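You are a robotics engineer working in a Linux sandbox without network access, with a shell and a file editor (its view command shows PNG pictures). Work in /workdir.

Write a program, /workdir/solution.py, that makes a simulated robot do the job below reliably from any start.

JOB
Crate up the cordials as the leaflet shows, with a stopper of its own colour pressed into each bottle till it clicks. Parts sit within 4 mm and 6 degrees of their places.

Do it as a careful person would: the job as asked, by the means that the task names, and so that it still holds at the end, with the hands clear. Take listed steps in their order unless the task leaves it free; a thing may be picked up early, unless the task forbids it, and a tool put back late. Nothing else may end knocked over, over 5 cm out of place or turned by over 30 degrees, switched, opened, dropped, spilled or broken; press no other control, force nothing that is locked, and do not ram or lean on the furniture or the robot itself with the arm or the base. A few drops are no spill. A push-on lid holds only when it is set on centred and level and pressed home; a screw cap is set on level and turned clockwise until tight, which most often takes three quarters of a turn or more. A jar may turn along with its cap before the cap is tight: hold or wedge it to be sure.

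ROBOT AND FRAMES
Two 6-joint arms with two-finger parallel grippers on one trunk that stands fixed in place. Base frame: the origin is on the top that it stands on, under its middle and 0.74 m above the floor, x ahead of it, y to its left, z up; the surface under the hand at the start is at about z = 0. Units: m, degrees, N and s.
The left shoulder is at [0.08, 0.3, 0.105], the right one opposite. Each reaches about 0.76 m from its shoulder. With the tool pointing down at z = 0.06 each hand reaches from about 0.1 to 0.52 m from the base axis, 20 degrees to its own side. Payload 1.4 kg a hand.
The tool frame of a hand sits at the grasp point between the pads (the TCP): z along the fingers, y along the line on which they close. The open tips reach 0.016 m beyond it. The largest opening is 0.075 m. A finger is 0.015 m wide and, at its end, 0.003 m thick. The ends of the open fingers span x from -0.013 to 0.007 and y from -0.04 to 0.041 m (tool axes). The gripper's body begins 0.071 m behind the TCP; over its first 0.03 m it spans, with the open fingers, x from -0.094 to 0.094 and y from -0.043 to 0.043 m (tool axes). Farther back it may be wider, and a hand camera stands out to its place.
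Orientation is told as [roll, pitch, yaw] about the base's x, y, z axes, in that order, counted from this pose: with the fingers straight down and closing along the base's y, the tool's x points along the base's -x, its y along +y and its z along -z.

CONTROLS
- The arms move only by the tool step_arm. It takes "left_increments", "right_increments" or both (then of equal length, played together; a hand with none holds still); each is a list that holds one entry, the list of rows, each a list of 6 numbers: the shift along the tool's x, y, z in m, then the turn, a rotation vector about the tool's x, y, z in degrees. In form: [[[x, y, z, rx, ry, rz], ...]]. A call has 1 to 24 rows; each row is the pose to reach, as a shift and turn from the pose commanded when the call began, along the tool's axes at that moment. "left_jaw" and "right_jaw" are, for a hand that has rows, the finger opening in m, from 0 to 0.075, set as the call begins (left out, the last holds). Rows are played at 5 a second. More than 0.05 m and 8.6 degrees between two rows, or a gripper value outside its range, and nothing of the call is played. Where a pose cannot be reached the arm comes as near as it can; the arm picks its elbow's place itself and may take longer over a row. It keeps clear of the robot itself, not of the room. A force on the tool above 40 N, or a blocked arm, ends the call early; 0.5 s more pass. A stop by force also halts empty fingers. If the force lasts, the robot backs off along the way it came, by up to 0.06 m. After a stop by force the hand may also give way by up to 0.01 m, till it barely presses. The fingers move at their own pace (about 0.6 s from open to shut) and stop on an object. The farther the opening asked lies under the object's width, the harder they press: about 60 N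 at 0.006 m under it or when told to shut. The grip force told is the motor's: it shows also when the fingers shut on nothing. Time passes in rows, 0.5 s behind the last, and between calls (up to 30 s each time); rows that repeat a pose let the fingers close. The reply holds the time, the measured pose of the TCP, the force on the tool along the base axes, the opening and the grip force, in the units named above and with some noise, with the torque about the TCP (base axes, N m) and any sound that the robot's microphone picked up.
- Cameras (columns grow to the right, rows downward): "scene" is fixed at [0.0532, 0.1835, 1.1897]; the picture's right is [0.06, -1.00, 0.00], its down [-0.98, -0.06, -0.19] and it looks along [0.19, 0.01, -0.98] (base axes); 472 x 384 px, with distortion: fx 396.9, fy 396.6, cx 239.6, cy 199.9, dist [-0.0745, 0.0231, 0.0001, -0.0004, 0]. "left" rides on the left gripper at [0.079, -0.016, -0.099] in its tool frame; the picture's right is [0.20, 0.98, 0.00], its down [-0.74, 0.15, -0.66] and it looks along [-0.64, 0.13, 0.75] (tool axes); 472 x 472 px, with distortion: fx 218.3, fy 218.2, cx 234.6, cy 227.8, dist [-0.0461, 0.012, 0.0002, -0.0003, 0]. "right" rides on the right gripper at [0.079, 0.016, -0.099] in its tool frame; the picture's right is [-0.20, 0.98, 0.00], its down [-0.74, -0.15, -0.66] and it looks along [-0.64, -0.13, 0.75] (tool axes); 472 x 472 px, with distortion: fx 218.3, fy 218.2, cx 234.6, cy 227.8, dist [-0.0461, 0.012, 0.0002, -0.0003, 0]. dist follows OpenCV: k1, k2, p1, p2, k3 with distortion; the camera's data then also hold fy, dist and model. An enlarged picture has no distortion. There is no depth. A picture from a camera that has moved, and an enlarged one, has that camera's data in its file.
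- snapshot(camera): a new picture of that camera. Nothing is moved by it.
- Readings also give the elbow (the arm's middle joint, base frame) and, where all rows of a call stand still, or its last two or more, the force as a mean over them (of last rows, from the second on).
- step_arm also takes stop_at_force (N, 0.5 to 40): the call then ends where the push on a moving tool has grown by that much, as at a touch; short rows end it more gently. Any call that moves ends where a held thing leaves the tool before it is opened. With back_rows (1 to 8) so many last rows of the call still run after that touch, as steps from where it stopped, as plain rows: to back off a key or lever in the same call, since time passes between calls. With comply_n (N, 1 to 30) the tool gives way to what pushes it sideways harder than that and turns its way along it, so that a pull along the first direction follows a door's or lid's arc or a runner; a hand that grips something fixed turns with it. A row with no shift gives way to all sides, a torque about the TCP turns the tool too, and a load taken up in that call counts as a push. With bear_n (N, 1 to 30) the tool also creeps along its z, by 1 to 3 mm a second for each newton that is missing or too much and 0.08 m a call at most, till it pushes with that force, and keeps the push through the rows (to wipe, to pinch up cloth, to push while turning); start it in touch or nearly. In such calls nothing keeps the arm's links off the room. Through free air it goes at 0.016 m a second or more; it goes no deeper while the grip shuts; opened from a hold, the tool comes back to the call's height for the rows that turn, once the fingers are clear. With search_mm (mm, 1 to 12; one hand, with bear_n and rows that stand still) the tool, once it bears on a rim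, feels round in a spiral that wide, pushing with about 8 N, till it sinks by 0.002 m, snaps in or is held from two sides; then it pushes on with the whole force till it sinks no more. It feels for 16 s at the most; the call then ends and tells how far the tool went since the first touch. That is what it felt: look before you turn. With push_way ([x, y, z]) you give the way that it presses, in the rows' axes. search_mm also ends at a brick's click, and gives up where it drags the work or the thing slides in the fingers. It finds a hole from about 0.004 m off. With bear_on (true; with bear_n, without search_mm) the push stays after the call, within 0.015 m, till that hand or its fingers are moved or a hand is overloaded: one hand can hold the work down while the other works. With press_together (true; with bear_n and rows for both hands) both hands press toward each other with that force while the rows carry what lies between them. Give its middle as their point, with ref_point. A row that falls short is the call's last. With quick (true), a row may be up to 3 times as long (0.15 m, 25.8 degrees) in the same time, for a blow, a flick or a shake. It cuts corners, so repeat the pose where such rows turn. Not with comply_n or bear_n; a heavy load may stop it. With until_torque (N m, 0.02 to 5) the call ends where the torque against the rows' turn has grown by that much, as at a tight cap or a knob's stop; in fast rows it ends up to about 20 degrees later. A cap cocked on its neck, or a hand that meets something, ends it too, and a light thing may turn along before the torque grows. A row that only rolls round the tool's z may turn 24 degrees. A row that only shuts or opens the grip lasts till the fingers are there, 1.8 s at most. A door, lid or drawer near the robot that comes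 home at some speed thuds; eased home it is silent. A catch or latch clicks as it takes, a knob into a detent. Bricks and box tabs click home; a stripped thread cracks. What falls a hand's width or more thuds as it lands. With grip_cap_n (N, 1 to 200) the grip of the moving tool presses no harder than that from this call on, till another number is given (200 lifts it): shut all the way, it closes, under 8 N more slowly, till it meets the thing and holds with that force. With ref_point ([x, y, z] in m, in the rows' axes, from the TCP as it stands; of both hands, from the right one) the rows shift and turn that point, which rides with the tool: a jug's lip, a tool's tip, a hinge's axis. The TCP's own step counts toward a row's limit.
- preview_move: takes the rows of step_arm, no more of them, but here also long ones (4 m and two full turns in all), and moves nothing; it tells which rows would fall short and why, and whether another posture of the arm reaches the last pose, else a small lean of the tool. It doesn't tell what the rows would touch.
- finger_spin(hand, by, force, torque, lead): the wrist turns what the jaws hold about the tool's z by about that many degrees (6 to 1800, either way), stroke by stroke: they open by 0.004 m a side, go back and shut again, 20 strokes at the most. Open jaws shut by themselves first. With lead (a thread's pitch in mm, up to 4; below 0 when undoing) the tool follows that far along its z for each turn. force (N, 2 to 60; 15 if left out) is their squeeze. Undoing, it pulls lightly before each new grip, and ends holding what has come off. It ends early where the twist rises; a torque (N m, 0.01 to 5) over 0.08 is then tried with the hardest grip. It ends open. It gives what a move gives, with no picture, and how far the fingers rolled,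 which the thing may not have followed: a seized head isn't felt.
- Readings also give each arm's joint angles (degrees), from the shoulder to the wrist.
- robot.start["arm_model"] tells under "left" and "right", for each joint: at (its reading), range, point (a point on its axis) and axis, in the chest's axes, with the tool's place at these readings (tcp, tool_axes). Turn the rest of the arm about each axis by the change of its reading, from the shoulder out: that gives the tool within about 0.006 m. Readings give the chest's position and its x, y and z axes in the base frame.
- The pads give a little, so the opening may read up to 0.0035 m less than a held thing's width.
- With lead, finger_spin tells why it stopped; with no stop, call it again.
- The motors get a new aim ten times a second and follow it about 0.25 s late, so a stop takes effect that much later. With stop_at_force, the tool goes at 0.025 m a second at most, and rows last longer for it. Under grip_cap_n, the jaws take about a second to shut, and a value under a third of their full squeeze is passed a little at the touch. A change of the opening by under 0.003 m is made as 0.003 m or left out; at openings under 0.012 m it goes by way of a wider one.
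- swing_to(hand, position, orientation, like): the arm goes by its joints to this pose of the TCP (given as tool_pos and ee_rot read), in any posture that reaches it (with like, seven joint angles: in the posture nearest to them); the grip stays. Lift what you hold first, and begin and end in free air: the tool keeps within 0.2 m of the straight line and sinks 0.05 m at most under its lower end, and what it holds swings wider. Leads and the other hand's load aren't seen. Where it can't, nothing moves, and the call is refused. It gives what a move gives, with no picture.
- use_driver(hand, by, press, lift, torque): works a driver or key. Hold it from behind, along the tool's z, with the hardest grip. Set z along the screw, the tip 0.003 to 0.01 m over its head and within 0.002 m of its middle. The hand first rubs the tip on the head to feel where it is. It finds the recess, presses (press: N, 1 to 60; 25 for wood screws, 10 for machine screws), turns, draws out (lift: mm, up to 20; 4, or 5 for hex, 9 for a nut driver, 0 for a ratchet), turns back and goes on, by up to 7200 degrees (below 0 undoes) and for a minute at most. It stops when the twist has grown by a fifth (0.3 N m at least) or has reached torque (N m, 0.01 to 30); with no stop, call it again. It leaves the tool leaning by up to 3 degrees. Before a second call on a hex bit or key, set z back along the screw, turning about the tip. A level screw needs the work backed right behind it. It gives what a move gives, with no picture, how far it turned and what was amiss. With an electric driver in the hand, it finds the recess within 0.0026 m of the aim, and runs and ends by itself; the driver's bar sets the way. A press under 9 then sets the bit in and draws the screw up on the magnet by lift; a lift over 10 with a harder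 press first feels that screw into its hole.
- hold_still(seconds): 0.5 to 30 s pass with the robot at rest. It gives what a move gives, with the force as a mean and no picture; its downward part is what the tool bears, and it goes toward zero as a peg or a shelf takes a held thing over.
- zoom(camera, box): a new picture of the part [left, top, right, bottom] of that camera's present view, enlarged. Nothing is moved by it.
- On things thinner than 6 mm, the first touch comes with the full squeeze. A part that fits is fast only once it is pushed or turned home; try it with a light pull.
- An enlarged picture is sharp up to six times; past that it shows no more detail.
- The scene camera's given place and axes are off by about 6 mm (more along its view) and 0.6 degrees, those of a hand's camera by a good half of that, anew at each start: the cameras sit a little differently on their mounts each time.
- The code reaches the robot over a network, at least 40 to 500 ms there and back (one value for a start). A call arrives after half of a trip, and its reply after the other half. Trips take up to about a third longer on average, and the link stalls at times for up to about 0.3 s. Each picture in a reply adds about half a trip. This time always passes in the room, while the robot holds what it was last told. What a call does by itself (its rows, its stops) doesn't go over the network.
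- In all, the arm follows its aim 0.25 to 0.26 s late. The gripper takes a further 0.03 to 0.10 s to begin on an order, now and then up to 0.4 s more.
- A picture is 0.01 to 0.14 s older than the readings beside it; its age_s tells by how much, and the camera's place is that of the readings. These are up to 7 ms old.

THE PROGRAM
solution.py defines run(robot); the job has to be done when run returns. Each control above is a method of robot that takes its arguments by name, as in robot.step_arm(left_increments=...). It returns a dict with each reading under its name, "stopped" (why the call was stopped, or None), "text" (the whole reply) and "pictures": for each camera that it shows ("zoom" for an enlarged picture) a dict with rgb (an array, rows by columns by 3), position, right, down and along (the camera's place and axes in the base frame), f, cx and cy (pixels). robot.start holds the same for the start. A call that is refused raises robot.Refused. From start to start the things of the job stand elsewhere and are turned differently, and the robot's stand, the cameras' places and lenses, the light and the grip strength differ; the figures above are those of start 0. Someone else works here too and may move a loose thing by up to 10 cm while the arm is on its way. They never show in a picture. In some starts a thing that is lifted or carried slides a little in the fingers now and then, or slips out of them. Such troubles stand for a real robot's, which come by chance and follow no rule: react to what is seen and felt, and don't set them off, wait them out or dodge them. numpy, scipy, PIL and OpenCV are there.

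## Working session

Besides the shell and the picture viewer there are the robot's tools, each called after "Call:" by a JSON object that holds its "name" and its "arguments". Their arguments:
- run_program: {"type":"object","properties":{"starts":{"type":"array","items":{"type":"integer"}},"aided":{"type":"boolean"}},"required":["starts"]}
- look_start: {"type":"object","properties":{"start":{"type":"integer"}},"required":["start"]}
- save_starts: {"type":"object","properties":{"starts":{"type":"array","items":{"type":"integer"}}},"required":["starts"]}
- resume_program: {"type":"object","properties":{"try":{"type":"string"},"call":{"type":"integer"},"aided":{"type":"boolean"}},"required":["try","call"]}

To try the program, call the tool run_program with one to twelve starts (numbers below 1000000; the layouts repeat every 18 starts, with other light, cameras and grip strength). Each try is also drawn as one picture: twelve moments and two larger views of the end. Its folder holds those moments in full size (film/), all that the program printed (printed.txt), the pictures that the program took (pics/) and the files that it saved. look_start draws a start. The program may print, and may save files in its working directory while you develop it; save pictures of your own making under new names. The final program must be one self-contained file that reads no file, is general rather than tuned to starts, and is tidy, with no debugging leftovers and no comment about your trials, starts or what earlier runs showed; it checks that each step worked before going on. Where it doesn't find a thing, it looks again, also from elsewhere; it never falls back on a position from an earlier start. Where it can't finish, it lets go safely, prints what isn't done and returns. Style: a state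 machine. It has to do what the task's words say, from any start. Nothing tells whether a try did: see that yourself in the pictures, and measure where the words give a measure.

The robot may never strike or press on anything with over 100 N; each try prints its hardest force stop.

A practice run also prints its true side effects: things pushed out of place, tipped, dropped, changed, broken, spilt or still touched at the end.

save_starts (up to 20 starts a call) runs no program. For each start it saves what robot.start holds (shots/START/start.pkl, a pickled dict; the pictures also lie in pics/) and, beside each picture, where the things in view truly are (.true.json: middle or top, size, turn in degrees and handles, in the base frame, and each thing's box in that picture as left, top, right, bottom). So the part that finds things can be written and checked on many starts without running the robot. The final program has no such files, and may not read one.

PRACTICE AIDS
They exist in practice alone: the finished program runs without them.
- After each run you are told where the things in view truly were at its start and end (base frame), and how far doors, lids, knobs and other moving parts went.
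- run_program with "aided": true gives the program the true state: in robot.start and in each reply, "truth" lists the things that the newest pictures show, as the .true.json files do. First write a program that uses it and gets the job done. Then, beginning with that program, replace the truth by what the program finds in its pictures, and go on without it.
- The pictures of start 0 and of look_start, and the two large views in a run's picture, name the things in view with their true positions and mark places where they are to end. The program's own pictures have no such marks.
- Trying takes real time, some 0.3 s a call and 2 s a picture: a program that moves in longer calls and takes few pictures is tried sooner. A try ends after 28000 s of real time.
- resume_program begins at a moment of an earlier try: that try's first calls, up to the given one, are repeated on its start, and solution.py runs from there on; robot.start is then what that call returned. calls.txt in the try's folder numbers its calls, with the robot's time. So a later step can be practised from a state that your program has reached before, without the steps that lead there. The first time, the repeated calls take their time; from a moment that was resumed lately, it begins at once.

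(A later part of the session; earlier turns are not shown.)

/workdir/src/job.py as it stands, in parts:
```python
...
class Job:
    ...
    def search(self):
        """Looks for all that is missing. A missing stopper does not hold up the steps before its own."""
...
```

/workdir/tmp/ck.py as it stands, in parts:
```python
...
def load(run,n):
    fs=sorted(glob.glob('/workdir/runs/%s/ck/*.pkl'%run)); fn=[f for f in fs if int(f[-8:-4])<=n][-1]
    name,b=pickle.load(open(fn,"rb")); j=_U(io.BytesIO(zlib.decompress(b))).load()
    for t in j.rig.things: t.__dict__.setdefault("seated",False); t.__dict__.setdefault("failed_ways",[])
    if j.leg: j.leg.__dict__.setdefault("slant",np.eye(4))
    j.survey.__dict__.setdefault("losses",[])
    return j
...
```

View /workdir/tmp/a.png

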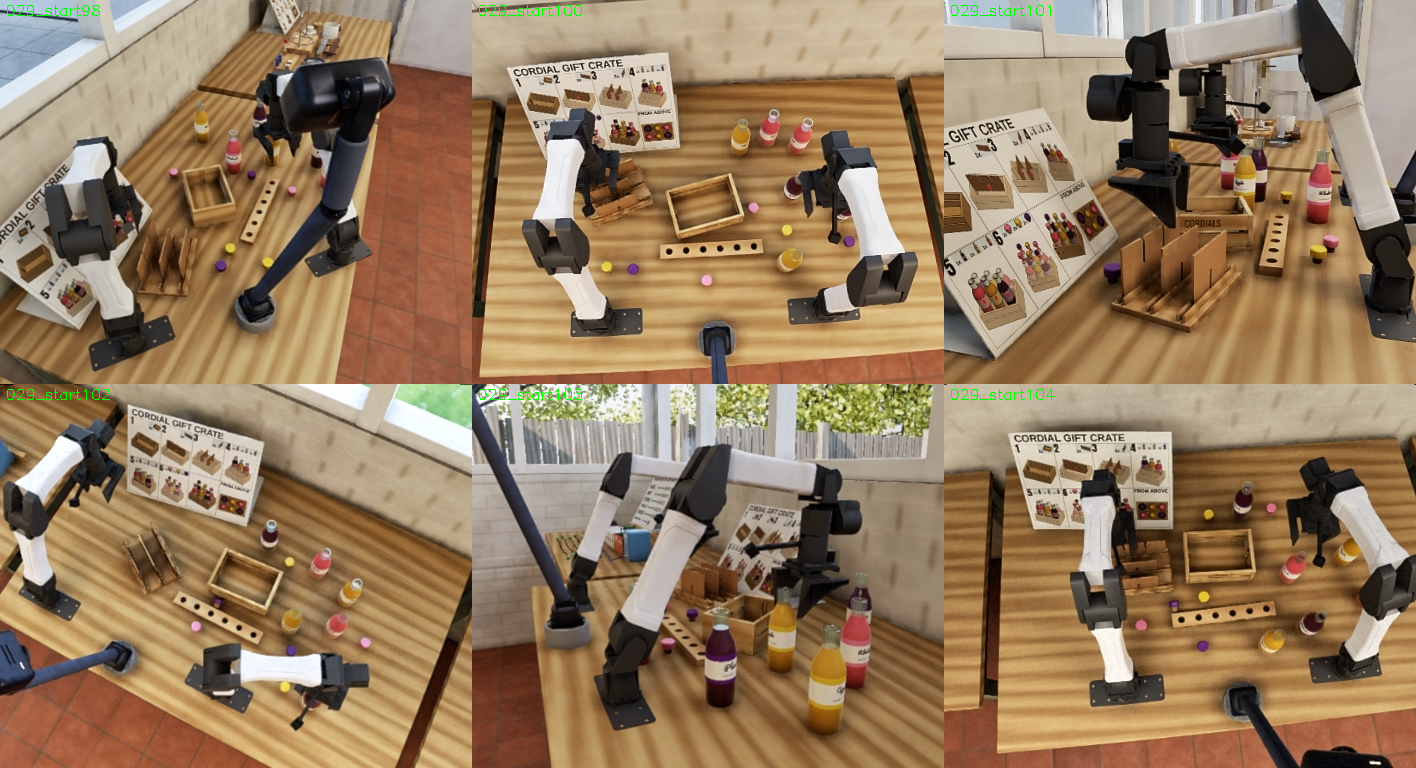

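```bash
cd /workdir; cat src/survey.py
```

```text
from rig import *

# ---------------------------------------------------------------- finding things in a view

TABLE = np.array([[0.0, 0.8], [-0.72, 0.72]])
TABLE_POINTS = corners(np.arange(0.06, 0.77, 0.03), np.arange(-0.66, 0.67, 0.03), [0.0])


def stitched(tiles):
    """One view from enlarged parts of the same camera's picture."""
    focal = tiles[0].focal[0]
    low = np.min([-tile.centre * focal / tile.focal for tile in tiles], 0)
    high = np.max([(tile.size - 1 - tile.centre) * focal / tile.focal for tile in tiles], 0)
    width, height = (high - low).astype(int)
    rgb = np.zeros((height, width, 3), np.uint8)
    for tile in tiles:
        scale = focal / tile.focal[0]
        shift = np.c_[scale * np.eye(2), -tile.centre * scale - low]
        cv2.warpAffine(tile.rgb, shift, (width, height), rgb, cv2.INTER_LINEAR, cv2.BORDER_TRANSPARENT)
    return View({"rgb": rgb, "f": focal, "cx": -low[0], "cy": -low[1]}, tiles[0].camera)


class Cover:
    """The pixels of a view that show neither the robot nor a thing that was struck out."""

    def __init__(self, view, balls):
        self.view, self.back = view, inv(view.camera()[0])
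        self.open = view.rgb.any(2).astype(np.uint8)
        Y = apply(self.back, balls[:, :3])
        for uv, y, radius in zip(view.project(Y), Y, balls[:, 3]):
            if y[2] > max(radius, 0.4 * norm(y)):
                size = view.focal[0] * (radius + 0.004) * norm(y) / y[2] ** 2
                cv2.circle(self.open, (int(uv[0]), int(uv[1])), int(size), 0, -1)

    def strike(self, thing, grown=0.004):
        for solid in thing.shape.solids:
            Y = apply(self.back @ thing.pose, solid.corners + grown * unit(solid.corners - solid.corners.mean(0)))
            Y = Y[Y[:, 2] > 0.02]
            if len(Y) > 2:
                uv = np.clip(self.view.project(Y), -5000, 5000).astype(np.int32)
                cv2.fillConvexPoly(self.open, cv2.convexHull(uv), 0)

    def at(self, image, uv):
        u, v = np.moveaxis(np.clip(uv + 0.5, 0, self.view.size - 1).astype(int), -1, 0)
        return image[v, u]

    def sample(self, image, uv):
        """Values of an image at the pixels uv; zero where these are covered or outside."""
        return self.at(image, uv) * self.at(self.open, uv) * self.view.shows(uv)


class Paints(Cover):
    """Finds bottles and stoppers by their colours, which are told against that of the table's wood."""

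    def __init__(self, view, rig):
        super().__init__(view, rig.balls())
        log = cv2.GaussianBlur(np.log(view.rgb.astype(np.float32) + 10), (0, 0), 0.8)
        Y = apply(self.back, TABLE_POINTS)
        uv = view.project(Y[Y[:, 2] > 0.05])
        uv = uv[self.sample(self.open, uv) > 0].astype(int)
        wood = np.r_[rig.woods.get(view.camera, np.zeros((0, 3))), log[uv[:, 1], uv[:, 0]]][:6000]
        rig.woods[view.camera] = wood
        red, green, blue = np.moveaxis(log - np.float32(np.median(wood if len(wood) else log[0], 0)), -1, 0)
        yellow = (green - blue) - 1.3 * (red - green)
        reddish = np.minimum(-yellow - 0.42, red - green) + 0.35 * np.maximum(red, 0)
        dark, purple = -0.53 - red + 0.7 * (blue - green), blue - 1.7 * red - 0.6
        white = np.minimum(np.minimum(blue - red - 0.22, red + 0.7), 0.35 - np.abs(yellow))
        tests = {"apple bottle": [yellow - 0.3], "apple stopper": [yellow - 0.3],
                 "plum bottle": [reddish, dark], "plum stopper": [reddish, dark, purple + 0.1],
                 "rhubarb bottle": [reddish, 0.12 - dark], "white": [white],
                 "rhubarb stopper": [reddish, np.maximum(0.12 - dark, 0), 0.1 - purple]}
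        self.maps = {name: np.clip(np.maximum(np.min(values, 0), np.minimum(white, 0)) / 0.1, -1, 1)
                     for name, values in tests.items()}

    def judge(self, thing, poses):
        """For each pose: the area of the thing's paint that the view bears out, and the area that should show."""
        patches, M = thing.shape.patches, self.back @ poses
        Y = apply(M, patches[:, :3])
        normals = patches[:, 3:6] @ np.swapaxes(M[:, :3, :3], 1, 2)
        areas = np.maximum(-(normals * unit(Y)).sum(-1), 0) * (Y[..., 2] > 0.03) + 1e-12
        uv, colour, whole = self.view.project(Y), self.maps[thing.name], areas.sum(1)
        values = np.where(patches[:, 6] > 0, self.sample(self.maps["white"], uv), self.sample(colour, uv))
        middle = np.einsum("np,npi->ni", areas, uv) / whole[:, None]
        scatter = np.einsum("np,npi,npj->nij", areas / whole[:, None], uv - middle[:, None], uv - middle[:, None])
        ring = circle(3.2, 0, np.arange(12) * np.pi / 6)[:, :2]
        halo = middle[:, None] + ring @ np.swapaxes(np.linalg.cholesky(scatter + 0.1 * np.eye(2)), 1, 2)
        spill = np.maximum(2 * self.sample(colour, halo), self.sample(self.maps["white"], halo) / 2).clip(0).mean(1)
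        return (areas * values).sum(1) - spill * whole, whole

    def agreement(self, thing, things, balls):
        """The share of a thing's paint that is in sight, and how far that part matches, from -1 to 1."""
        patches, eye = thing.shape.patches, inv(self.back)[:3, 3]
        X = apply(thing.pose, patches[:, :3])
        normals = patches[:, 3:6] @ thing.pose[:3, :3].T
        areas = np.maximum((normals * unit(eye - X)).sum(1), 0)
        uv = self.view.project(apply(self.back, X))
        others = [other for other in things if other is not thing]
        seen = areas * ~hidden(eye, X, others, balls) * self.view.clear(apply(self.back, X))
        values = np.where(patches[:, 6] > 0, *(self.at(self.maps[paint], uv) for paint in ("white", thing.name)))
        lit = seen * (0.4 + np.maximum(normals[:, 2], 0))
        return seen.sum() / areas.sum(), lit @ values / (lit.sum() + 1e-12)

    def search(self, thing, rest, rng):
        """The best pose for a thing that rests in this way, with the two areas for it."""
        v, u = np.nonzero((self.maps[thing.name] > 0.5) & (self.open > 0))
        count, lying = 900, rest[2, 2] ** 2 < 0.99
        if len(u) < 12:
            return None
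        pick, eye = rng.integers(len(u), size=count), inv(self.back)[:3, 3]
        rays, yaws = self.view.rays(np.c_[u[pick], v[pick]]), rng.uniform(-np.pi, np.pi, count) * lying
        points = apply(rest, rng.choice(thing.shape.patches[thing.shape.patches[:, 6] == 0, :3], count))
        points = (turn(2, yaws)[:, :3, :3] @ points[..., None])[..., 0]
        places = eye + rays * ((points[:, 2] - eye[2]) / np.minimum(rays[:, 2], -1e-3))[:, None] - points
        tries = np.c_[places[:, :2], yaws]
        for size in thing.shape.radius * np.array([0.3, 0.15, 0.08, 0.04, 0]):
            tries = tries[((tries[:, :2] > TABLE[:, 0]) & (tries[:, :2] < TABLE[:, 1])).all(1)]
            if not len(tries):
                return None
            shown, whole = self.judge(thing, flat_pose(*tries.T) @ rest)
            order = np.argsort(-shown)[:25]
            best, areas = tries[order], (shown[order[0]], whole[order[0]])
            noise = rng.normal(size=(200, 3)) * size * [1, 1, 2 * lying / thing.shape.radius]
            tries = np.r_[best, best[(len(best) * rng.random(200) ** 2).astype(int)] + noise]
        return (flat_pose(*best[0]) @ rest, *areas)


class Marks:
    """Finds a wooden thing or the leaflet by its level edges, on a map of the table for each height."""
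    CELL, BINS, BORDER = 0.003, 24, 0.24

    def __init__(self, paints):
        self.paints, self.view, self.levels, self.channels = paints, paints.view, {}, {}
        self.axes = [np.arange(low - self.BORDER + 1.75 * self.CELL, high + self.BORDER + 0.01, 4 * self.CELL)
                     for low, high in TABLE]

    def pixels(self, z):
        """Where each place of a map of half cells lies in the view, and whether it can be seen."""
        Y = apply(self.paints.back, np.stack(np.broadcast_arrays(self.axes[0][:, None], self.axes[1], z), -1))
        uv = np.where(Y[..., 2:] > 0.05, self.view.project(Y), -1e4).astype(np.float32)
        uv = cv2.resize(uv, None, fx=8, fy=8)
        return uv, cv2.erode(cv2.remap(self.paints.open, uv, None, cv2.INTER_NEAREST), np.ones((5, 5)))

    def level(self, z, change):
        if (z, change) not in self.levels:
            uv, seen = self.pixels(z)
            image = cv2.remap(self.view.log @ np.float32(change), uv, None, cv2.INTER_LINEAR)
            image = cv2.GaussianBlur(image, (0, 0), 0.7) - cv2.GaussianBlur(image, (0, 0), 3)
            self.levels[z, change] = (*np.gradient(image), seen)
        return self.levels[z, change]

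    def paper(self, z):
        if z not in self.channels:
            uv, seen = self.pixels(z)
            white = cv2.blur(cv2.remap(self.paints.maps["white"], uv, None, cv2.INTER_NEAREST), (13, 13))
            self.channels[z] = np.where(seen, np.clip(white + 0.7, 0, 1), np.float32(0.3))[::2, ::2].copy()
        return self.channels[z]

    def channel(self, z, change, way):
        """How well each place shows an edge that faces this way."""
        if not any(change):
            return np.maximum(*(self.channel(z, tuple(LIGHTER), (way + k) % self.BINS) for k in (0, self.BINS // 2)))
        if (z, change, way) not in self.channels:
            (gx, gy, seen), angle = self.level(z, change), 2 * np.pi * way / self.BINS
            c, s = np.float32([np.cos(angle), np.sin(angle)])
            slope = np.maximum(gx * c + gy * s - 1.5 * np.abs(gy * c - gx * s), 0)
            merit = np.where(seen, cv2.dilate(slope / (slope + 0.03), np.ones((3, 3))), np.float32(0.2))
            self.channels[z, change, way] = merit[::2, ::2].copy()
        return self.channels[z, change, way]

    def search(self, marks, count=4):
        """The best few poses for a set of edge samples."""
        found, pad = [], round(self.BORDER / self.CELL)
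        rows, columns = ((TABLE[:, 1] - TABLE[:, 0]) / self.CELL).astype(int) - 1
        step = 0.006 / norm(marks[:, :2]).max()
        for yaw in np.arange(-np.pi, np.pi, step):
            T, total = turn(2, yaw), np.zeros((rows, columns), np.float32)
            cells = np.round(apply(T, marks[:, :3])[:, :2] / self.CELL).astype(int) + pad
            across = apply(T, np.where(marks[:, 9:].any(1)[:, None], marks[:, 6:9], np.cross(UP, marks[:, 3:6])))
            ways = np.round(np.arctan2(across[:, 1], across[:, 0]) * self.BINS / 2 / np.pi).astype(int) % self.BINS
            for (i, j), way, mark in zip(cells, ways, marks):
                z = round(mark[2], 3)
                merit = self.channel(z, tuple(mark[9:]), way) if mark[3:6].any() else self.paper(z)
                total += merit[i:i + rows, j:j + columns]
            cell = np.unravel_index(total.argmax(), total.shape)
            found.append((total[cell] / len(marks), flat_pose(*(TABLE[:, 0] + self.CELL * np.array(cell)), yaw)))
        best = []
        for merit, T in sorted(found, key=lambda entry: -entry[0]):
            if all(np.abs(T - other).max() > 0.2 or norm((T - other)[:3, 3]) > 0.02 for _, other in best):
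                best.append((merit, T))
        return best[:count]


class Survey:
    """The things of the job, and the search for those whose places are not known."""

    def __init__(self, rig):
        self.rig, belief = rig, rig.belief
        self.furniture = [Thing(belief, shape.__name__.lower(), shape()) for shape in (Leaflet, Crate, Rack, Block)]
        self.leaflet, self.crate, self.rack = self.furniture[:3]
        self.dividers = [Thing(belief, "long divider", Divider(0.171, (-Crate.row, Crate.row), True))]
        self.dividers += [Thing(belief, "short divider", Divider(0.112, (0,), False)) for _ in range(2)]
        for divider, y in zip(self.dividers, (Rack.pitch, 0, -Rack.pitch)):
            divider.put(pose((0, y, Rack.floor)), spread([0.002, 0.0005, 0.0002], np.radians([1, 0.1, 0.3])), self.rack)
        self.bottles = [Thing(belief, "bottle", Bottle(flavour), flavour) for flavour in HUES for _ in range(2)]
        self.stoppers = [Thing(belief, "stopper", Stopper(flavour), flavour) for flavour in HUES for _ in range(2)]
        rig.things = self.furniture + self.dividers + self.bottles + self.stoppers
        self.chances = np.exp(-norm(TABLE_POINTS - [0.35, 0, 0]) ** 4 / 0.6 ** 4)
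        self.unproven, self.refuted, self.losses = set(), [], []

    def loose(self):
        """The things that the job still needs and that stand on the table by themselves."""
        racked = any(divider.bearer is self.rack for divider in self.dividers)
        things = [self.crate] + [self.rack] * racked + self.bottles + self.stoppers
        return [thing for thing in things if thing.bearer is None]

    def missing(self):
        return [thing for thing in self.loose() if not thing.found]

    def lose(self, thing):
        """Gives up the belief in a thing's pose. It is likeliest to be found near where it was."""
        self.chances += np.exp(-norm(TABLE_POINTS - thing.middle * [1, 1, 0]) ** 2 / 0.15 ** 2) + 0.05
        self.refuted += [(thing.name, thing.middle)] * (thing in self.unproven)
        self.losses.append((thing.name, thing.middle))
        self.unproven.discard(thing)
        thing.put(thing.pose, 0)
        thing.found = False

    def often_lost(self, thing):
        """Whether a thing was more than once lost from where it is, only to be found there again."""
        return sum(name == thing.name and norm(place - thing.middle) < 0.025 for name, place in self.losses) > 1

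    def family(self, thing):
        """A thing and all that rides on it."""
        return [other for other in self.rig.things if other.found and other.rides_on(thing)]

    def whole_scene(self):
        """The scene camera's view of the table, put together from enlarged parts."""
        lens = self.rig.lenses["scene"]
        middles = [lens.size * (u, v) for u in (0.2, 0.5, 0.8) for v in (0.2, 0.5, 0.8)]
        uv = lens.pixels(TABLE_POINTS)
        return stitched([self.rig.picture("scene", middle, 0.2 * lens.size[0]) for middle in middles
                         if (np.abs(uv - middle) < 0.17 * lens.size).all(1).any()])

    @staticmethod
    def suppose(thing, T, scale):
        """Takes a thing to be at a pose, with so much of the usual doubt."""
        thing.put(T, spread([0, 0, 0.0001], np.radians([0.05, 0.05, 0])), thing.bearer)
        thing.loosen(scale)

    def trial(self, thing, T, scale, views):
        """Fits a guess to some views and takes it back. Returns the trust in each sample, and the fitted pose."""
        saved, found = self.rig.belief.save(), thing.found
        self.suppose(thing, T, scale)
        trust = [outline.trust for view in views for outline in self.rig.fit(view, self.family(thing)).values()]
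        T, thing.found = thing.pose, found
        self.rig.belief.restore(saved)
        return np.concatenate(trust + [[0]]), T

    @staticmethod
    def likenesses(thing):
        """Other poses in which a bottle or stopper on the table would look much the same from afar."""
        shape, T = thing.shape, thing.pose
        if thing.bearer or thing.kind != "stopper" and T[2, 2] > 0.9:
            return []
        if thing.kind == "bottle":
            return [pose(apply(T, UP * 0.0695)) @ turn(2, np.pi) @ pose(-apply(T, UP * 0.0695)) @ T]
        head, yaws = UP * 0.022, np.arctan2(T[1, 2], T[0, 2]) + np.arange(12) * np.pi / 6
        poses = [turn(2, yaw) @ rest for rest in shape.rests for yaw in (yaws if abs(rest[2, 2]) < 0.9 else [0])]
        return [pose((apply(T, head) - apply(M, head)) * [1, 1, 0]) @ M for M in poses]

    @staticmethod
    def slides(thing):
        """Poses of a held thing after it has slid down between the pads."""
        across = thing.bearer.pose[:3, 1]
        aside = np.cross(across, UP)
        return [pose(np.cross(across, aside) * down + aside * side) @ thing.pose
                for down in (0.009, 0.018, 0.027) for side in (-0.01, 0, 0.01)]

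    @staticmethod
    def depths(thing):
        """Poses of a held thing that look much the same to the camera of the hand that holds it."""
        ray = unit(thing.middle - thing.bearer.camera()[0][:3, 3])
        return [pose(ray * depth) @ thing.pose for depth in np.linspace(-0.0125, 0.0125, 10)]

    def accept(self, thing, T, view):
        """Takes a guess, which tells nothing about the camera that it was made with."""
        covariance = self.rig.belief.covariance.copy()
        self.suppose(thing, T, 0.4)
        self.rig.fit(view, self.family(thing))
        self.rig.belief.covariance = covariance
        self.suppose(thing, thing.pose, 1)
        thing.place.loosen(spread([0.04, 0.04, 0], 0), inv(thing.pose) @ pose(thing.middle))
        self.rig.fit(view, self.family(thing), search=False)
        self.unproven.add(thing)

    def vacant(self, thing, T):
        """Whether nothing known stands where the thing's middle would be, and it was not lost from just there."""
        middle = apply(T, UP * thing.shape.height / 2)[None]
        if any(name == thing.name and norm(place - middle[0]) < 0.012 for name, place in self.refuted):
            return False
        return all(other.shape.distance(apply(inv(other.pose), middle))[0] > 0 and norm(other.middle - middle[0]) > 0.02
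                   for other in self.rig.known() if other is not thing)

    def find_furniture(self, thing, paints):
        edges = thing.shape.marks(0.02)
        for divider in self.dividers:
            if divider.bearer is thing:
                M = divider.place.value
                edges += [np.c_[apply(M, e[:, :3]), e[:, 3:6] @ M[:3, :3].T, e[:, 6:9] @ M[:3, :3].T, e[:, 9:]]
                          for e in divider.shape.marks(0.015)[::2]]
        edges = np.concatenate(edges)
        edges[:, 2] = np.round(edges[:, 2] / 0.002) * 0.002
        guesses = [T for merit, T in Marks(paints).search(edges) if merit > 0.6 and self.vacant(thing, T)]
        trials = [(self.trial(thing, T, 0.4, [paints.view])[0], T) for T in guesses]
        trials = [(trust.sum(), T) for trust, T in trials if trust.sum() > 25 and trust.mean() > 0.5]
        if trials:
            self.accept(thing, max(trials, key=lambda trial: trial[0])[1], paints.view)

    def guesses(self, thing, paints):
        """Poses in which the thing may rest, each with how much its paint and its edges speak for it."""
        for T, shown, whole in filter(None, [paints.search(thing, rest, self.rig.rng) for rest in thing.shape.rests]):
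            if shown > 0.25 * whole and self.vacant(thing, T):
                fallen, support = T[2, 2] < 0.9, self.trial(thing, T, 0.4, [paints.view])[0].mean()
                yield shown * (1 - 0.15 * fallen) * np.clip(shown / whole + 3 * support - 1.3 - 0.3 * fallen, 0, 0.5), T

    def find_painted(self, things, paints):
        """Finds missing bottles or stoppers, the most telling first."""
        best = {}
        while True:
            wanted = {thing.flavour: thing for thing in things if not thing.found}
            for flavour in sorted(wanted.keys() - best.keys()):
                guesses = self.guesses(wanted[flavour], paints)
                best[flavour] = max(guesses, key=lambda guess: guess[0], default=(0, None))
            flavour = max(wanted, key=lambda name: best[name][0], default=None)
            if flavour is None or not best[flavour][0]:
                return
            thing, T = wanted[flavour], best.pop(flavour)[1]
            if self.vacant(thing, T):
                self.accept(thing, T, paints.view)
                paints.strike(thing)

    def search(self, paints):
        """Looks for all that is missing in a view."""
        for thing in self.furniture:
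            if not thing.found:
                self.find_furniture(thing, paints)
        for thing in self.rig.known():
            if thing.flavour or thing is self.leaflet:
                paints.strike(thing)
        for things in (self.bottles, self.stoppers):
            self.find_painted(things, paints)
        Y = apply(paints.back, TABLE_POINTS)
        seen = (Y[:, 2] > 0.05) & (paints.sample(paints.open, paints.view.project(Y)) > 0)
        self.chances[seen] *= 0.4
```

```bash
cd /workdir; sed -n 1,22p runs/029_start98/calls.txt | cut -c1-260; cat > tmp/cams.py <<'E'
import json,glob,os
for d in sorted(glob.glob('runs/0[12]*_start*')):
    f=d+'/pics/000_scene.json'
    if os.path.exists(f) and d[5:8] in ('021','022','023','024','025','029'):
        j=json.load(open(f)); print(d[5:],[round(v,2) for v in j['position']],[round(v,2) for v in j['along']],round(j['f']))
E
./py tmp/cams.py
```

```text
1 5.5 s step_arm
2 7.5 s step_arm
3 13.1 s step_arm
4 14.5 s step_arm
5 20.3 s step_arm
6 21.3 s step_arm
7 23.9 s step_arm
8 24.3 s zoom
9 24.8 s zoom
10 25.2 s zoom
11 25.6 s zoom
12 26.0 s zoom
13 26.4 s zoom
14 26.8 s zoom
15 27.3 s zoom
16 37.3 s step_arm
17 38.3 s swing_to
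18 43.8 s step_arm
19 47.3 s step_arm
20 47.6 s zoom
21 48.0 s zoom
22 48.5 s zoom
025_start84 [-0.05, -0.22, 1.47] [0.23, 0.03, -0.97] 487
025_start85 [-0.11, 0.13, 1.45] [0.35, -0.13, -0.93] 487
025_start86 [-0.24, 0.0, 1.44] [0.4, 0.01, -0.92] 487
025_start87 [-0.05, 0.96, 0.97] [0.23, -0.75, -0.62] 487
025_start88 [0.11, -0.01, 1.09] [0.28, -0.17, -0.94] 406
025_start89 [-0.04, -0.18, 1.41] [0.23, 0.04, -0.97] 487
025_start90 [0.0, 0.18, 1.18] [0.24, 0.01, -0.97] 398
025_start91 [-0.25, 0.98, 1.07] [0.42, -0.62, -0.66] 487
025_start92 [0.0, -0.0, 1.18] [0.23, 0.01, -0.97] 382
025_start93 [0.11, 0.28, 1.05] [0.3, -0.21, -0.93] 339
025_start94 [-0.07, -0.36, 1.09] [0.4, 0.16, -0.9] 448
025_start95 [0.08, 0.22, 1.14] [0.22, -0.05, -0.97] 400
029_start100 [0.07, 0.0, 1.1] [0.28, -0.02, -0.96] 379
029_start101 [0.2, 0.99, 0.37] [0.24, -0.93, -0.29] 465
029_start102 [-0.05, -0.41, 1.45] [0.27, 0.14, -0.95] 487
029_start103 [-0.07, -0.99, 0.39] [0.38, 0.89, -0.26] 435
029_start104 [-0.01, 0.16, 1.14] [0.3, -0.03, -0.95] 416
029_start105 [-0.24, -0.59, 0.94] [0.44, 0.48, -0.76] 413
029_start106 [0.1, 0.06, 1.07] [0.32, -0.24, -0.92] 424
029_start107 [0.05, -0.37, 1.04] [0.24, 0.27, -0.93] 348
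029_start96 [0.04, 0.34, 1.13] [0.28, -0.06, -0.96] 357
029_start97 [-0.21, 0.02, 1.43] [0.38, 0.09, -0.92] 487
029_start98 [-0.37, 0.23, 0.85] [0.64, -0.3, -0.71] 362
029_start99 [-0.65, 1.36, 1.12] [0.59, -0.61, -0.53] 487
```

View /workdir/runs/029_start98/film.png

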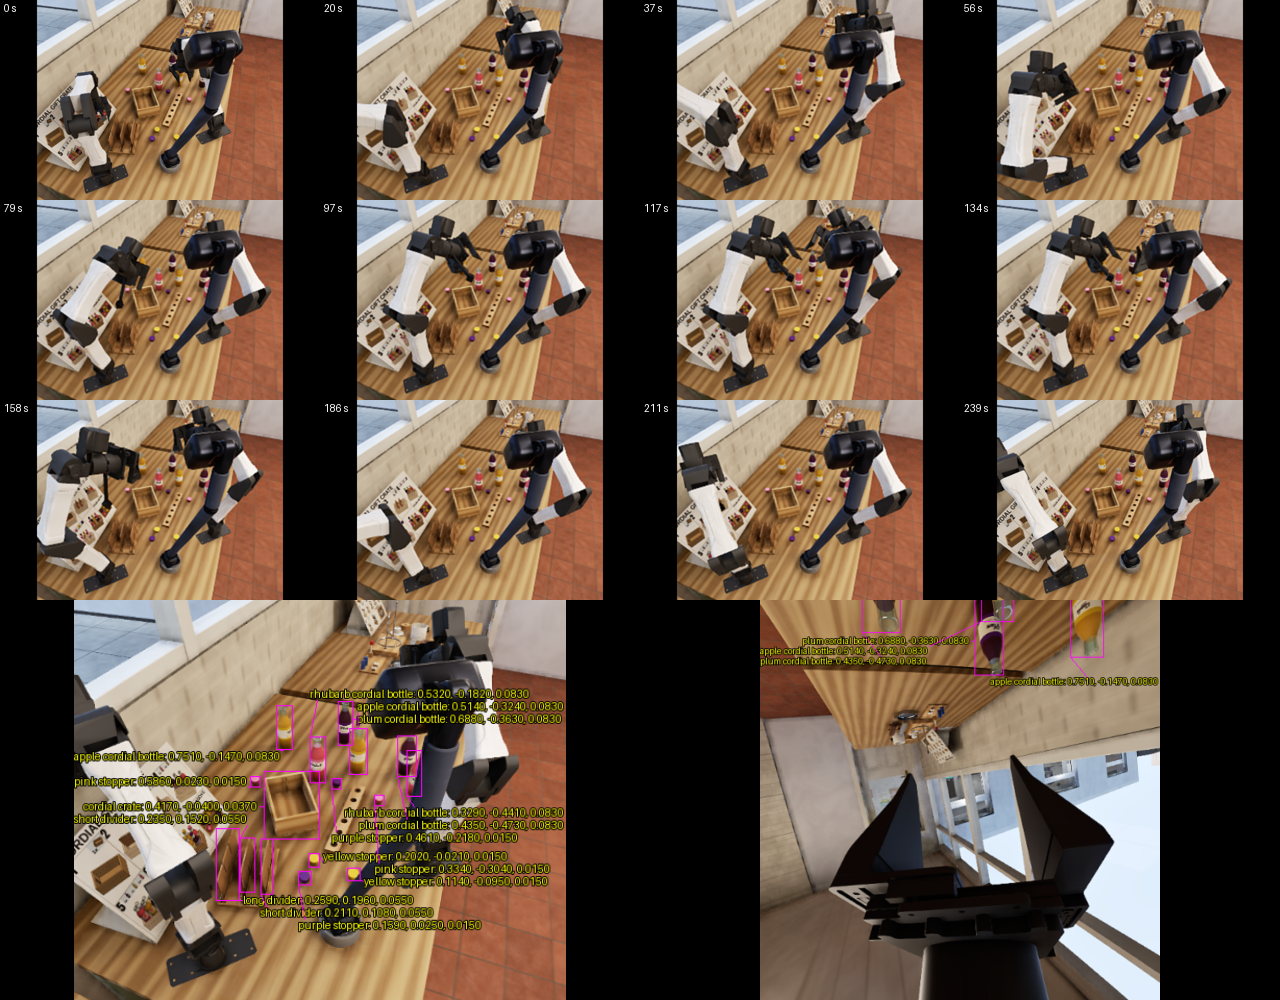

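```bash
cd /workdir; ls shots | tr '\n' ' '; echo; ls runs | tr '\n' ' '; echo; df -h . | tail -1; cat > tmp/cams.py <<'E'
import json,glob,os
seen={}
for f in glob.glob('runs/*_start*/pics/000_scene.json')+glob.glob('shots/*/pics/*scene.json'):
    import re
    s=int(re.search(r'(?:start|shots/)(\d+)',f).group(1)); j=json.load(open(f)); seen[s]=j
for s in sorted(seen):
    j=seen[s]; p=j['position']
    if j['along'][2]>-0.8: print(s,s%18,[round(v,2) for v in p],[round(v,2) for v in j['along']],round(j['f']))
print(len(seen),sorted(seen))
E
./py tmp/cams.py
```

```text
0 1 10 11 12 13 14 15 16 17 2 3 4 5 6 7 8 9 
002_start0 003_start3 004_start21 004_start3 004_start39 005_start3 006_start21 007_start14 007_start21 008_start0 008_start1 008_start2 008_start3 008_start4 008_start5 008_start6 008_start7 008_start8 009_start10 009_start11 009_start12 009_start13 009_start14 009_start15 009_start16 009_start17 009_start9 010_start3 010_start4 011_start1 012_start3 013_start6 014_start11 015_start11 016_start19 016_start20 016_start21 016_start22 016_start23 016_start24 016_start25 016_start26 016_start30 016_start32 016_start33 016_start35 017_start19 017_start20 017_start21 017_start24 017_start26 017_start29 018_start21 019_start36 019_start37 019_start41 019_start43 019_start44 019_start45 019_start49 019_start50 019_start52 019_start53 019_start57 020_start0 021_start55 021_start56 021_start58 021_start59 021_start61 021_start62 021_start64 021_start66 021_start67 021_start68 021_start69 021_start71 022_start72 022_start73 022_start74 022_start75 022_start76 022_start77 022_start78 022_start79 022_start80 022_start81 022_start82 022_start83 023_start78 024_start81 025_start84 025_start85 025_start86 025_start87 025_start88 025_start89 025_start90 025_start91 025_start92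 025_start93 025_start94 025_start95 026_start84 027_start84 028_start84 029_start100 029_start101 029_start102 029_start103 029_start104 029_start105 029_start106 029_start107 029_start96 029_start97 029_start98 029_start99 
/dev/vda        252G  5.6G   76G   7% /
1 1 [-0.15, -0.63, 1.17] [0.33, 0.53, -0.78] 474
5 5 [-0.27, 0.78, 1.18] [0.45, -0.44, -0.78] 487
9 9 [0.13, 0.95, 0.83] [0.28, -0.67, -0.69] 414
10 10 [-0.28, 0.66, 1.12] [0.46, -0.46, -0.76] 472
15 15 [0.0, 0.97, 0.98] [0.18, -0.75, -0.63] 487
87 15 [-0.05, 0.96, 0.97] [0.23, -0.75, -0.62] 487
91 1 [-0.25, 0.98, 1.07] [0.42, -0.62, -0.66] 487
98 8 [-0.37, 0.23, 0.85] [0.64, -0.3, -0.71] 362
99 9 [-0.65, 1.36, 1.12] [0.59, -0.61, -0.53] 487
101 11 [0.2, 0.99, 0.37] [0.24, -0.93, -0.29] 465
103 13 [-0.07, -0.99, 0.39] [0.38, 0.89, -0.26] 435
105 15 [-0.24, -0.59, 0.94] [0.44, 0.48, -0.76] 413
42 [0, 1, 2, 3, 4, 5, 6, 7, 8, 9, 10, 11, 12, 13, 14, 15, 16, 17, 84, 85, 86, 87, 88, 89, 90, 91, 92, 93, 94, 95, 96, 97, 98, 99, 100, 101, 102, 103, 104, 105, 106, 107]
```

```bash
cd /workdir; cat src/space.py
```

```text
from vision import *

# ---------------------------------------------------------------- free space and routes

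LEVERS = np.array([0.55, 0.55, 0.45, 0.27, 0.22, 0.16])
LINK_COUNT = sum(len(balls) for balls in LINK_BALLS)
FIXED_COUNT = len(LINK_BALLS[0]) + 1
BASE_COUNT = len(LINK_BALLS[0]) + len(LINK_BALLS[1])


def travel(change):
    """Roughly how far the hand goes for a change of the joint angles."""
    return norm(change * LEVERS)


def ball_gaps(a, b):
    """Least gap of each of the balls a to any of the balls b."""
    squares = (a[..., :3] ** 2).sum(-1)[..., None] + (b[..., :3] ** 2).sum(-1)[..., None, :]
    squares = squares - 2 * a[..., :3] @ np.swapaxes(b[..., :3], -1, -2)
    return (np.sqrt(np.maximum(squares, 0)) - b[..., None, :, 3]).min(-1) - a[..., 3]


class Space:
    """Where one arm can go among the things and the rest of the robot. Postures are true joint angles."""
    NEAR, LINK_SLACK, ROBOT_SLACK, WRIST_AHEAD = 0.03, 0.005, 0.01, 0.06
    LOW_MARGINS = np.radians([1.5, 1.5, 12, 1.5, 1.5, 1.5])  # a nearly straight elbow can't be steered

    def __init__(self, arm, things, robot_balls, far_x, floor=0.0):
        self.foot, self.robot_balls, self.far_x, self.floor = arm.foot.value, robot_balls, far_x, floor
        error = np.abs(arm.joints - arm.reading)  # the limits hold both for the readings and for the true angles
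        self.low, self.high = LOWEST + error + self.LOW_MARGINS, HIGHEST - error - 1.5 * DEG
        self.obstacles = [(t.shape, t.pose) for t in things]

    def solve(self, T):
        q = inverse(self.foot, T)
        return np.where(((q >= self.low) & (q <= self.high)).all(-1)[..., None], q, np.nan)

    def slack(self, q):
        """Angle left to the nearest joint limit."""
        return np.minimum(q - self.low, self.high - q).min(-1)

    def clearance(self, Q, on_tool):
        """Least distance to anything for each posture, up to NEAR."""
        if len(Q) > 400:
            return np.concatenate([self.clearance(Q[k:k + 400], on_tool) for k in range(0, len(Q), 400)])
        frames = link_frames(self.foot, Q)
        balls = arm_balls(frames, on_tool)
        balls[:, :LINK_COUNT, 3] += self.LINK_SLACK
        wrist_ahead = ((frames[:, 4, :3, 3] - frames[:, 0, :3, 3]) * frames[:, 0, :3, 0]).sum(1)
        least = np.minimum(wrist_ahead - self.WRIST_AHEAD, self.NEAR)
        moving = balls[:, BASE_COUNT:]
        least = np.minimum(least, (moving[..., 2] - moving[..., 3]).min(1) - self.floor)
        least = np.minimum(least, self.far_x - (moving[..., 0] + moving[..., 3]).max(1))
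        bulky = balls[:, np.r_[np.ones(LINK_COUNT, bool), (on_tool[:, 3] > 0.008) | (np.arange(len(on_tool)) % 4 == 0)]]
        to_robot = ball_gaps(bulky[:, LINK_COUNT:], balls[:, :BASE_COUNT]).min(1)
        balls, bulky = balls[:, FIXED_COUNT:], bulky[:, FIXED_COUNT:]
        lowest, highest = bulky[..., :3].min((0, 1)) - 0.16, bulky[..., :3].max((0, 1)) + 0.16
        near = ((self.robot_balls[:, :3] > lowest) & (self.robot_balls[:, :3] < highest)).all(1)
        if near.any():
            to_robot = np.minimum(to_robot, ball_gaps(bulky, self.robot_balls[near]).min(1) - self.ROBOT_SLACK)
        least = np.minimum(least, np.maximum(to_robot, to_robot / 4 + 0.003))  # the slack may be used up at need
        owner, flat = np.repeat(np.arange(len(Q)), balls.shape[1]), balls.reshape(-1, 4)
        low = flat[:, 2] - flat[:, 3] < Leaflet.height + self.NEAR
        owner, (x, y, z, radius) = owner[low], flat[low].T.copy()
        for shape, T in self.obstacles:
            mx, my, mz = apply(T, UP * shape.height / 2)
            squares = (x - mx) ** 2 + (y - my) ** 2 + (z - mz) ** 2
            near = np.flatnonzero(squares < (radius + shape.radius + self.NEAR) ** 2)
            if len(near):
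                local = apply(inv(T), np.c_[x[near], y[near], z[near]])
                np.minimum.at(least, owner[near], shape.distance(local) - radius[near])
        return least


class Router:
    """Finds a route between two postures (RRT-connect). It may be as tight near its ends as the ends are."""

    def __init__(self, space, on_tool, rng, upright, margin):
        self.space, self.on_tool, self.rng, self.upright, self.margin = space, on_tool, rng, upright, margin

    def free(self, Q):
        tool = forward(self.space.foot, Q)
        needed = np.full(len(Q), self.margin)
        for place, room in self.ends:
            needed = np.minimum(needed, room - 0.001 + 0.2 * np.maximum(norm(tool[:, :3, 3] - place) - 0.005, 0))
        free = self.space.clearance(Q, self.on_tool) >= needed
        return free if self.upright is None else free & (tool[:, 2, :3] @ self.upright > np.cos(20 * DEG))

    def advance(self, a, b):
        """The farthest free posture on the line from a to b, and whether that is b."""
        Q = np.linspace(a, b, int(travel(b - a) / 0.012) + 2)[1:]
        free = self.free(Q)
        if free.all():
            return b, True
        return (Q[free.argmin() - 2] if free.argmin() > 1 else None), False

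    def waypoints(self, start, goal):
        """Free postures at random, with the tool turned much as it is at either end."""
        n, ends = 500, forward(self.space.foot, np.array([start, goal]))
        T = ends[self.rng.integers(2, size=n)]
        places = ends[0, :3, 3] + self.rng.random((n, 1)) * (ends[1, :3, 3] - ends[0, :3, 3])
        places = np.where(self.rng.random((n, 1)) < 0.5, places, T[:, :3, 3])
        places += self.rng.normal(size=(n, 3)) * self.rng.uniform(0.01, 0.14, (n, 1)) + UP * 0.04
        T = pose(places) @ turn(2, self.rng.normal(size=n) * 0.5) @ pose(R=T[:, :3, :3])
        Q = self.space.solve(T @ turn(1, self.rng.normal(size=n) * (0.35 if self.upright is None else 0.12)))
        Q = Q[~np.isnan(Q[:, 0])]
        return Q[self.free(Q)] if len(Q) else Q

    def route(self, start, goal, effort):
        ends = np.array([start, goal])
        self.ends = list(zip(forward(self.space.foot, ends)[:, :3, 3], self.space.clearance(ends, self.on_tool)))
        if self.advance(start, goal)[1]:
            return ends
        trees, pool = ([[start]], [[goal]]), []
        for attempt in range(effort):
            pool = pool or list(self.waypoints(start, goal)[:60]) or [(start + goal) / 2]
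            near = self.grow(trees[attempt % 2], pool.pop())
            far = self.grow(trees[1 - attempt % 2], near[-1]) if near else None
            if far and np.array_equal(far[-1], near[-1]):
                path = near + far[-2::-1]
                return self.shorten(path[::-1] if attempt % 2 else path)
        return None

    def grow(self, tree, target):
        """A tree is a list of branches, each from the root on. Returns the new branch toward the target."""
        branch = tree[travel(np.array([b[-1] for b in tree]) - target).argmin()]
        reached = self.advance(branch[-1], target)[0]
        if reached is None:
            return None
        tree.append(branch + [reached])
        return tree[-1]

    def shorten(self, path):
        for _ in range(25):
            if len(path) < 3:
                break
            i, j = np.sort(self.rng.choice(len(path) - 1, 2, replace=False))
            a, b = (path[k] + max(0, min(1, self.rng.uniform(-0.3, 1.3))) * (path[k + 1] - path[k]) for k in (i, j))
            if self.advance(a, b)[1]:
                path = path[:i + 1] + [a, b] + path[j + 1:]
                path = [q for k, q in enumerate(path) if k == 0 or travel(q - path[k - 1]) > 1e-9]
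```

```bash
cd /workdir; ls runs/022_start80 runs/021_start62; cat tmp/ck.py; cat > tmp/m2.py <<'E'
import sys,cv2,numpy as np,glob
ims=[]
for s in sys.argv[2:]:
    f=sorted(glob.glob(f'shots/{s}/pics/*scene.png'))[0]
    im=cv2.imread(f); im=cv2.resize(im,(354,288),interpolation=cv2.INTER_AREA); cv2.putText(im,s,(5,15),0,0.5,(0,255,0),2); ims.append(im)
n=int(sys.argv[1])
while len(ims)%n: ims.append(np.zeros_like(ims[0]))
cv2.imwrite('tmp/a.png',np.vstack([np.hstack(ims[i:i+n]) for i in range(0,len(ims),n)]))
E
./py tmp/m2.py 5 $(seq 0 17)
```

```text
runs/021_start62:
calls.txt
ck
film.png
log.txt
marks.pkl
printed.txt
rec.pkl
solution.py
verd.pkl

runs/022_start80:
calls.txt
ck
film.png
log.txt
marks.pkl
printed.txt
rec.pkl
solution.py
verd.pkl
import sys,os,io,zlib,glob; sys.path.insert(0,'/workdir')
from dev import *
import job as J
from job import *
np.set_printoptions(precision=3,suppress=True,linewidth=190)
class _U(pickle.Unpickler):
    def persistent_load(s,n): return getattr(J,n)
def load(run,n):
    fs=sorted(glob.glob('/workdir/runs/%s/ck/*.pkl'%run)); fn=[f for f in fs if int(f[-8:-4])<=n][-1]
    name,b=pickle.load(open(fn,"rb")); j=_U(io.BytesIO(zlib.decompress(b))).load()
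    for t in j.rig.things: t.__dict__.setdefault("seated",False); t.__dict__.setdefault("failed_ways",[])
    if j.leg: j.leg.__dict__.setdefault("slant",np.eye(4))
    j.survey.__dict__.setdefault("losses",[])
    return j
class Stop(Exception): pass
DOUBT=Stopper.size_doubt
def replay_to(run,ck_run,n,call,base=0):
    """Replays from a checkpoint till the look that ends at this call. Returns the job, and the views of that look."""
    j=load(ck_run,n); R=Replay(run); R.k=n-base; j.rig.robot=R; f=Lookout.close_views; out=[]
    def g(s,*a):
        v=f(s,*a)
        if R.k+base>=call: out.append(v); raise Stop
        return v
    Lookout.close_views=g
    name=pickle.load(open('/workdir/runs/%s/ck/%04d.pkl'%(ck_run,n),'rb'))[0]; state=getattr(j,name)
    try:
        while True: state=state()
    except Stop: pass
    finally: Lookout.close_views=f
    return j,out[0]
```

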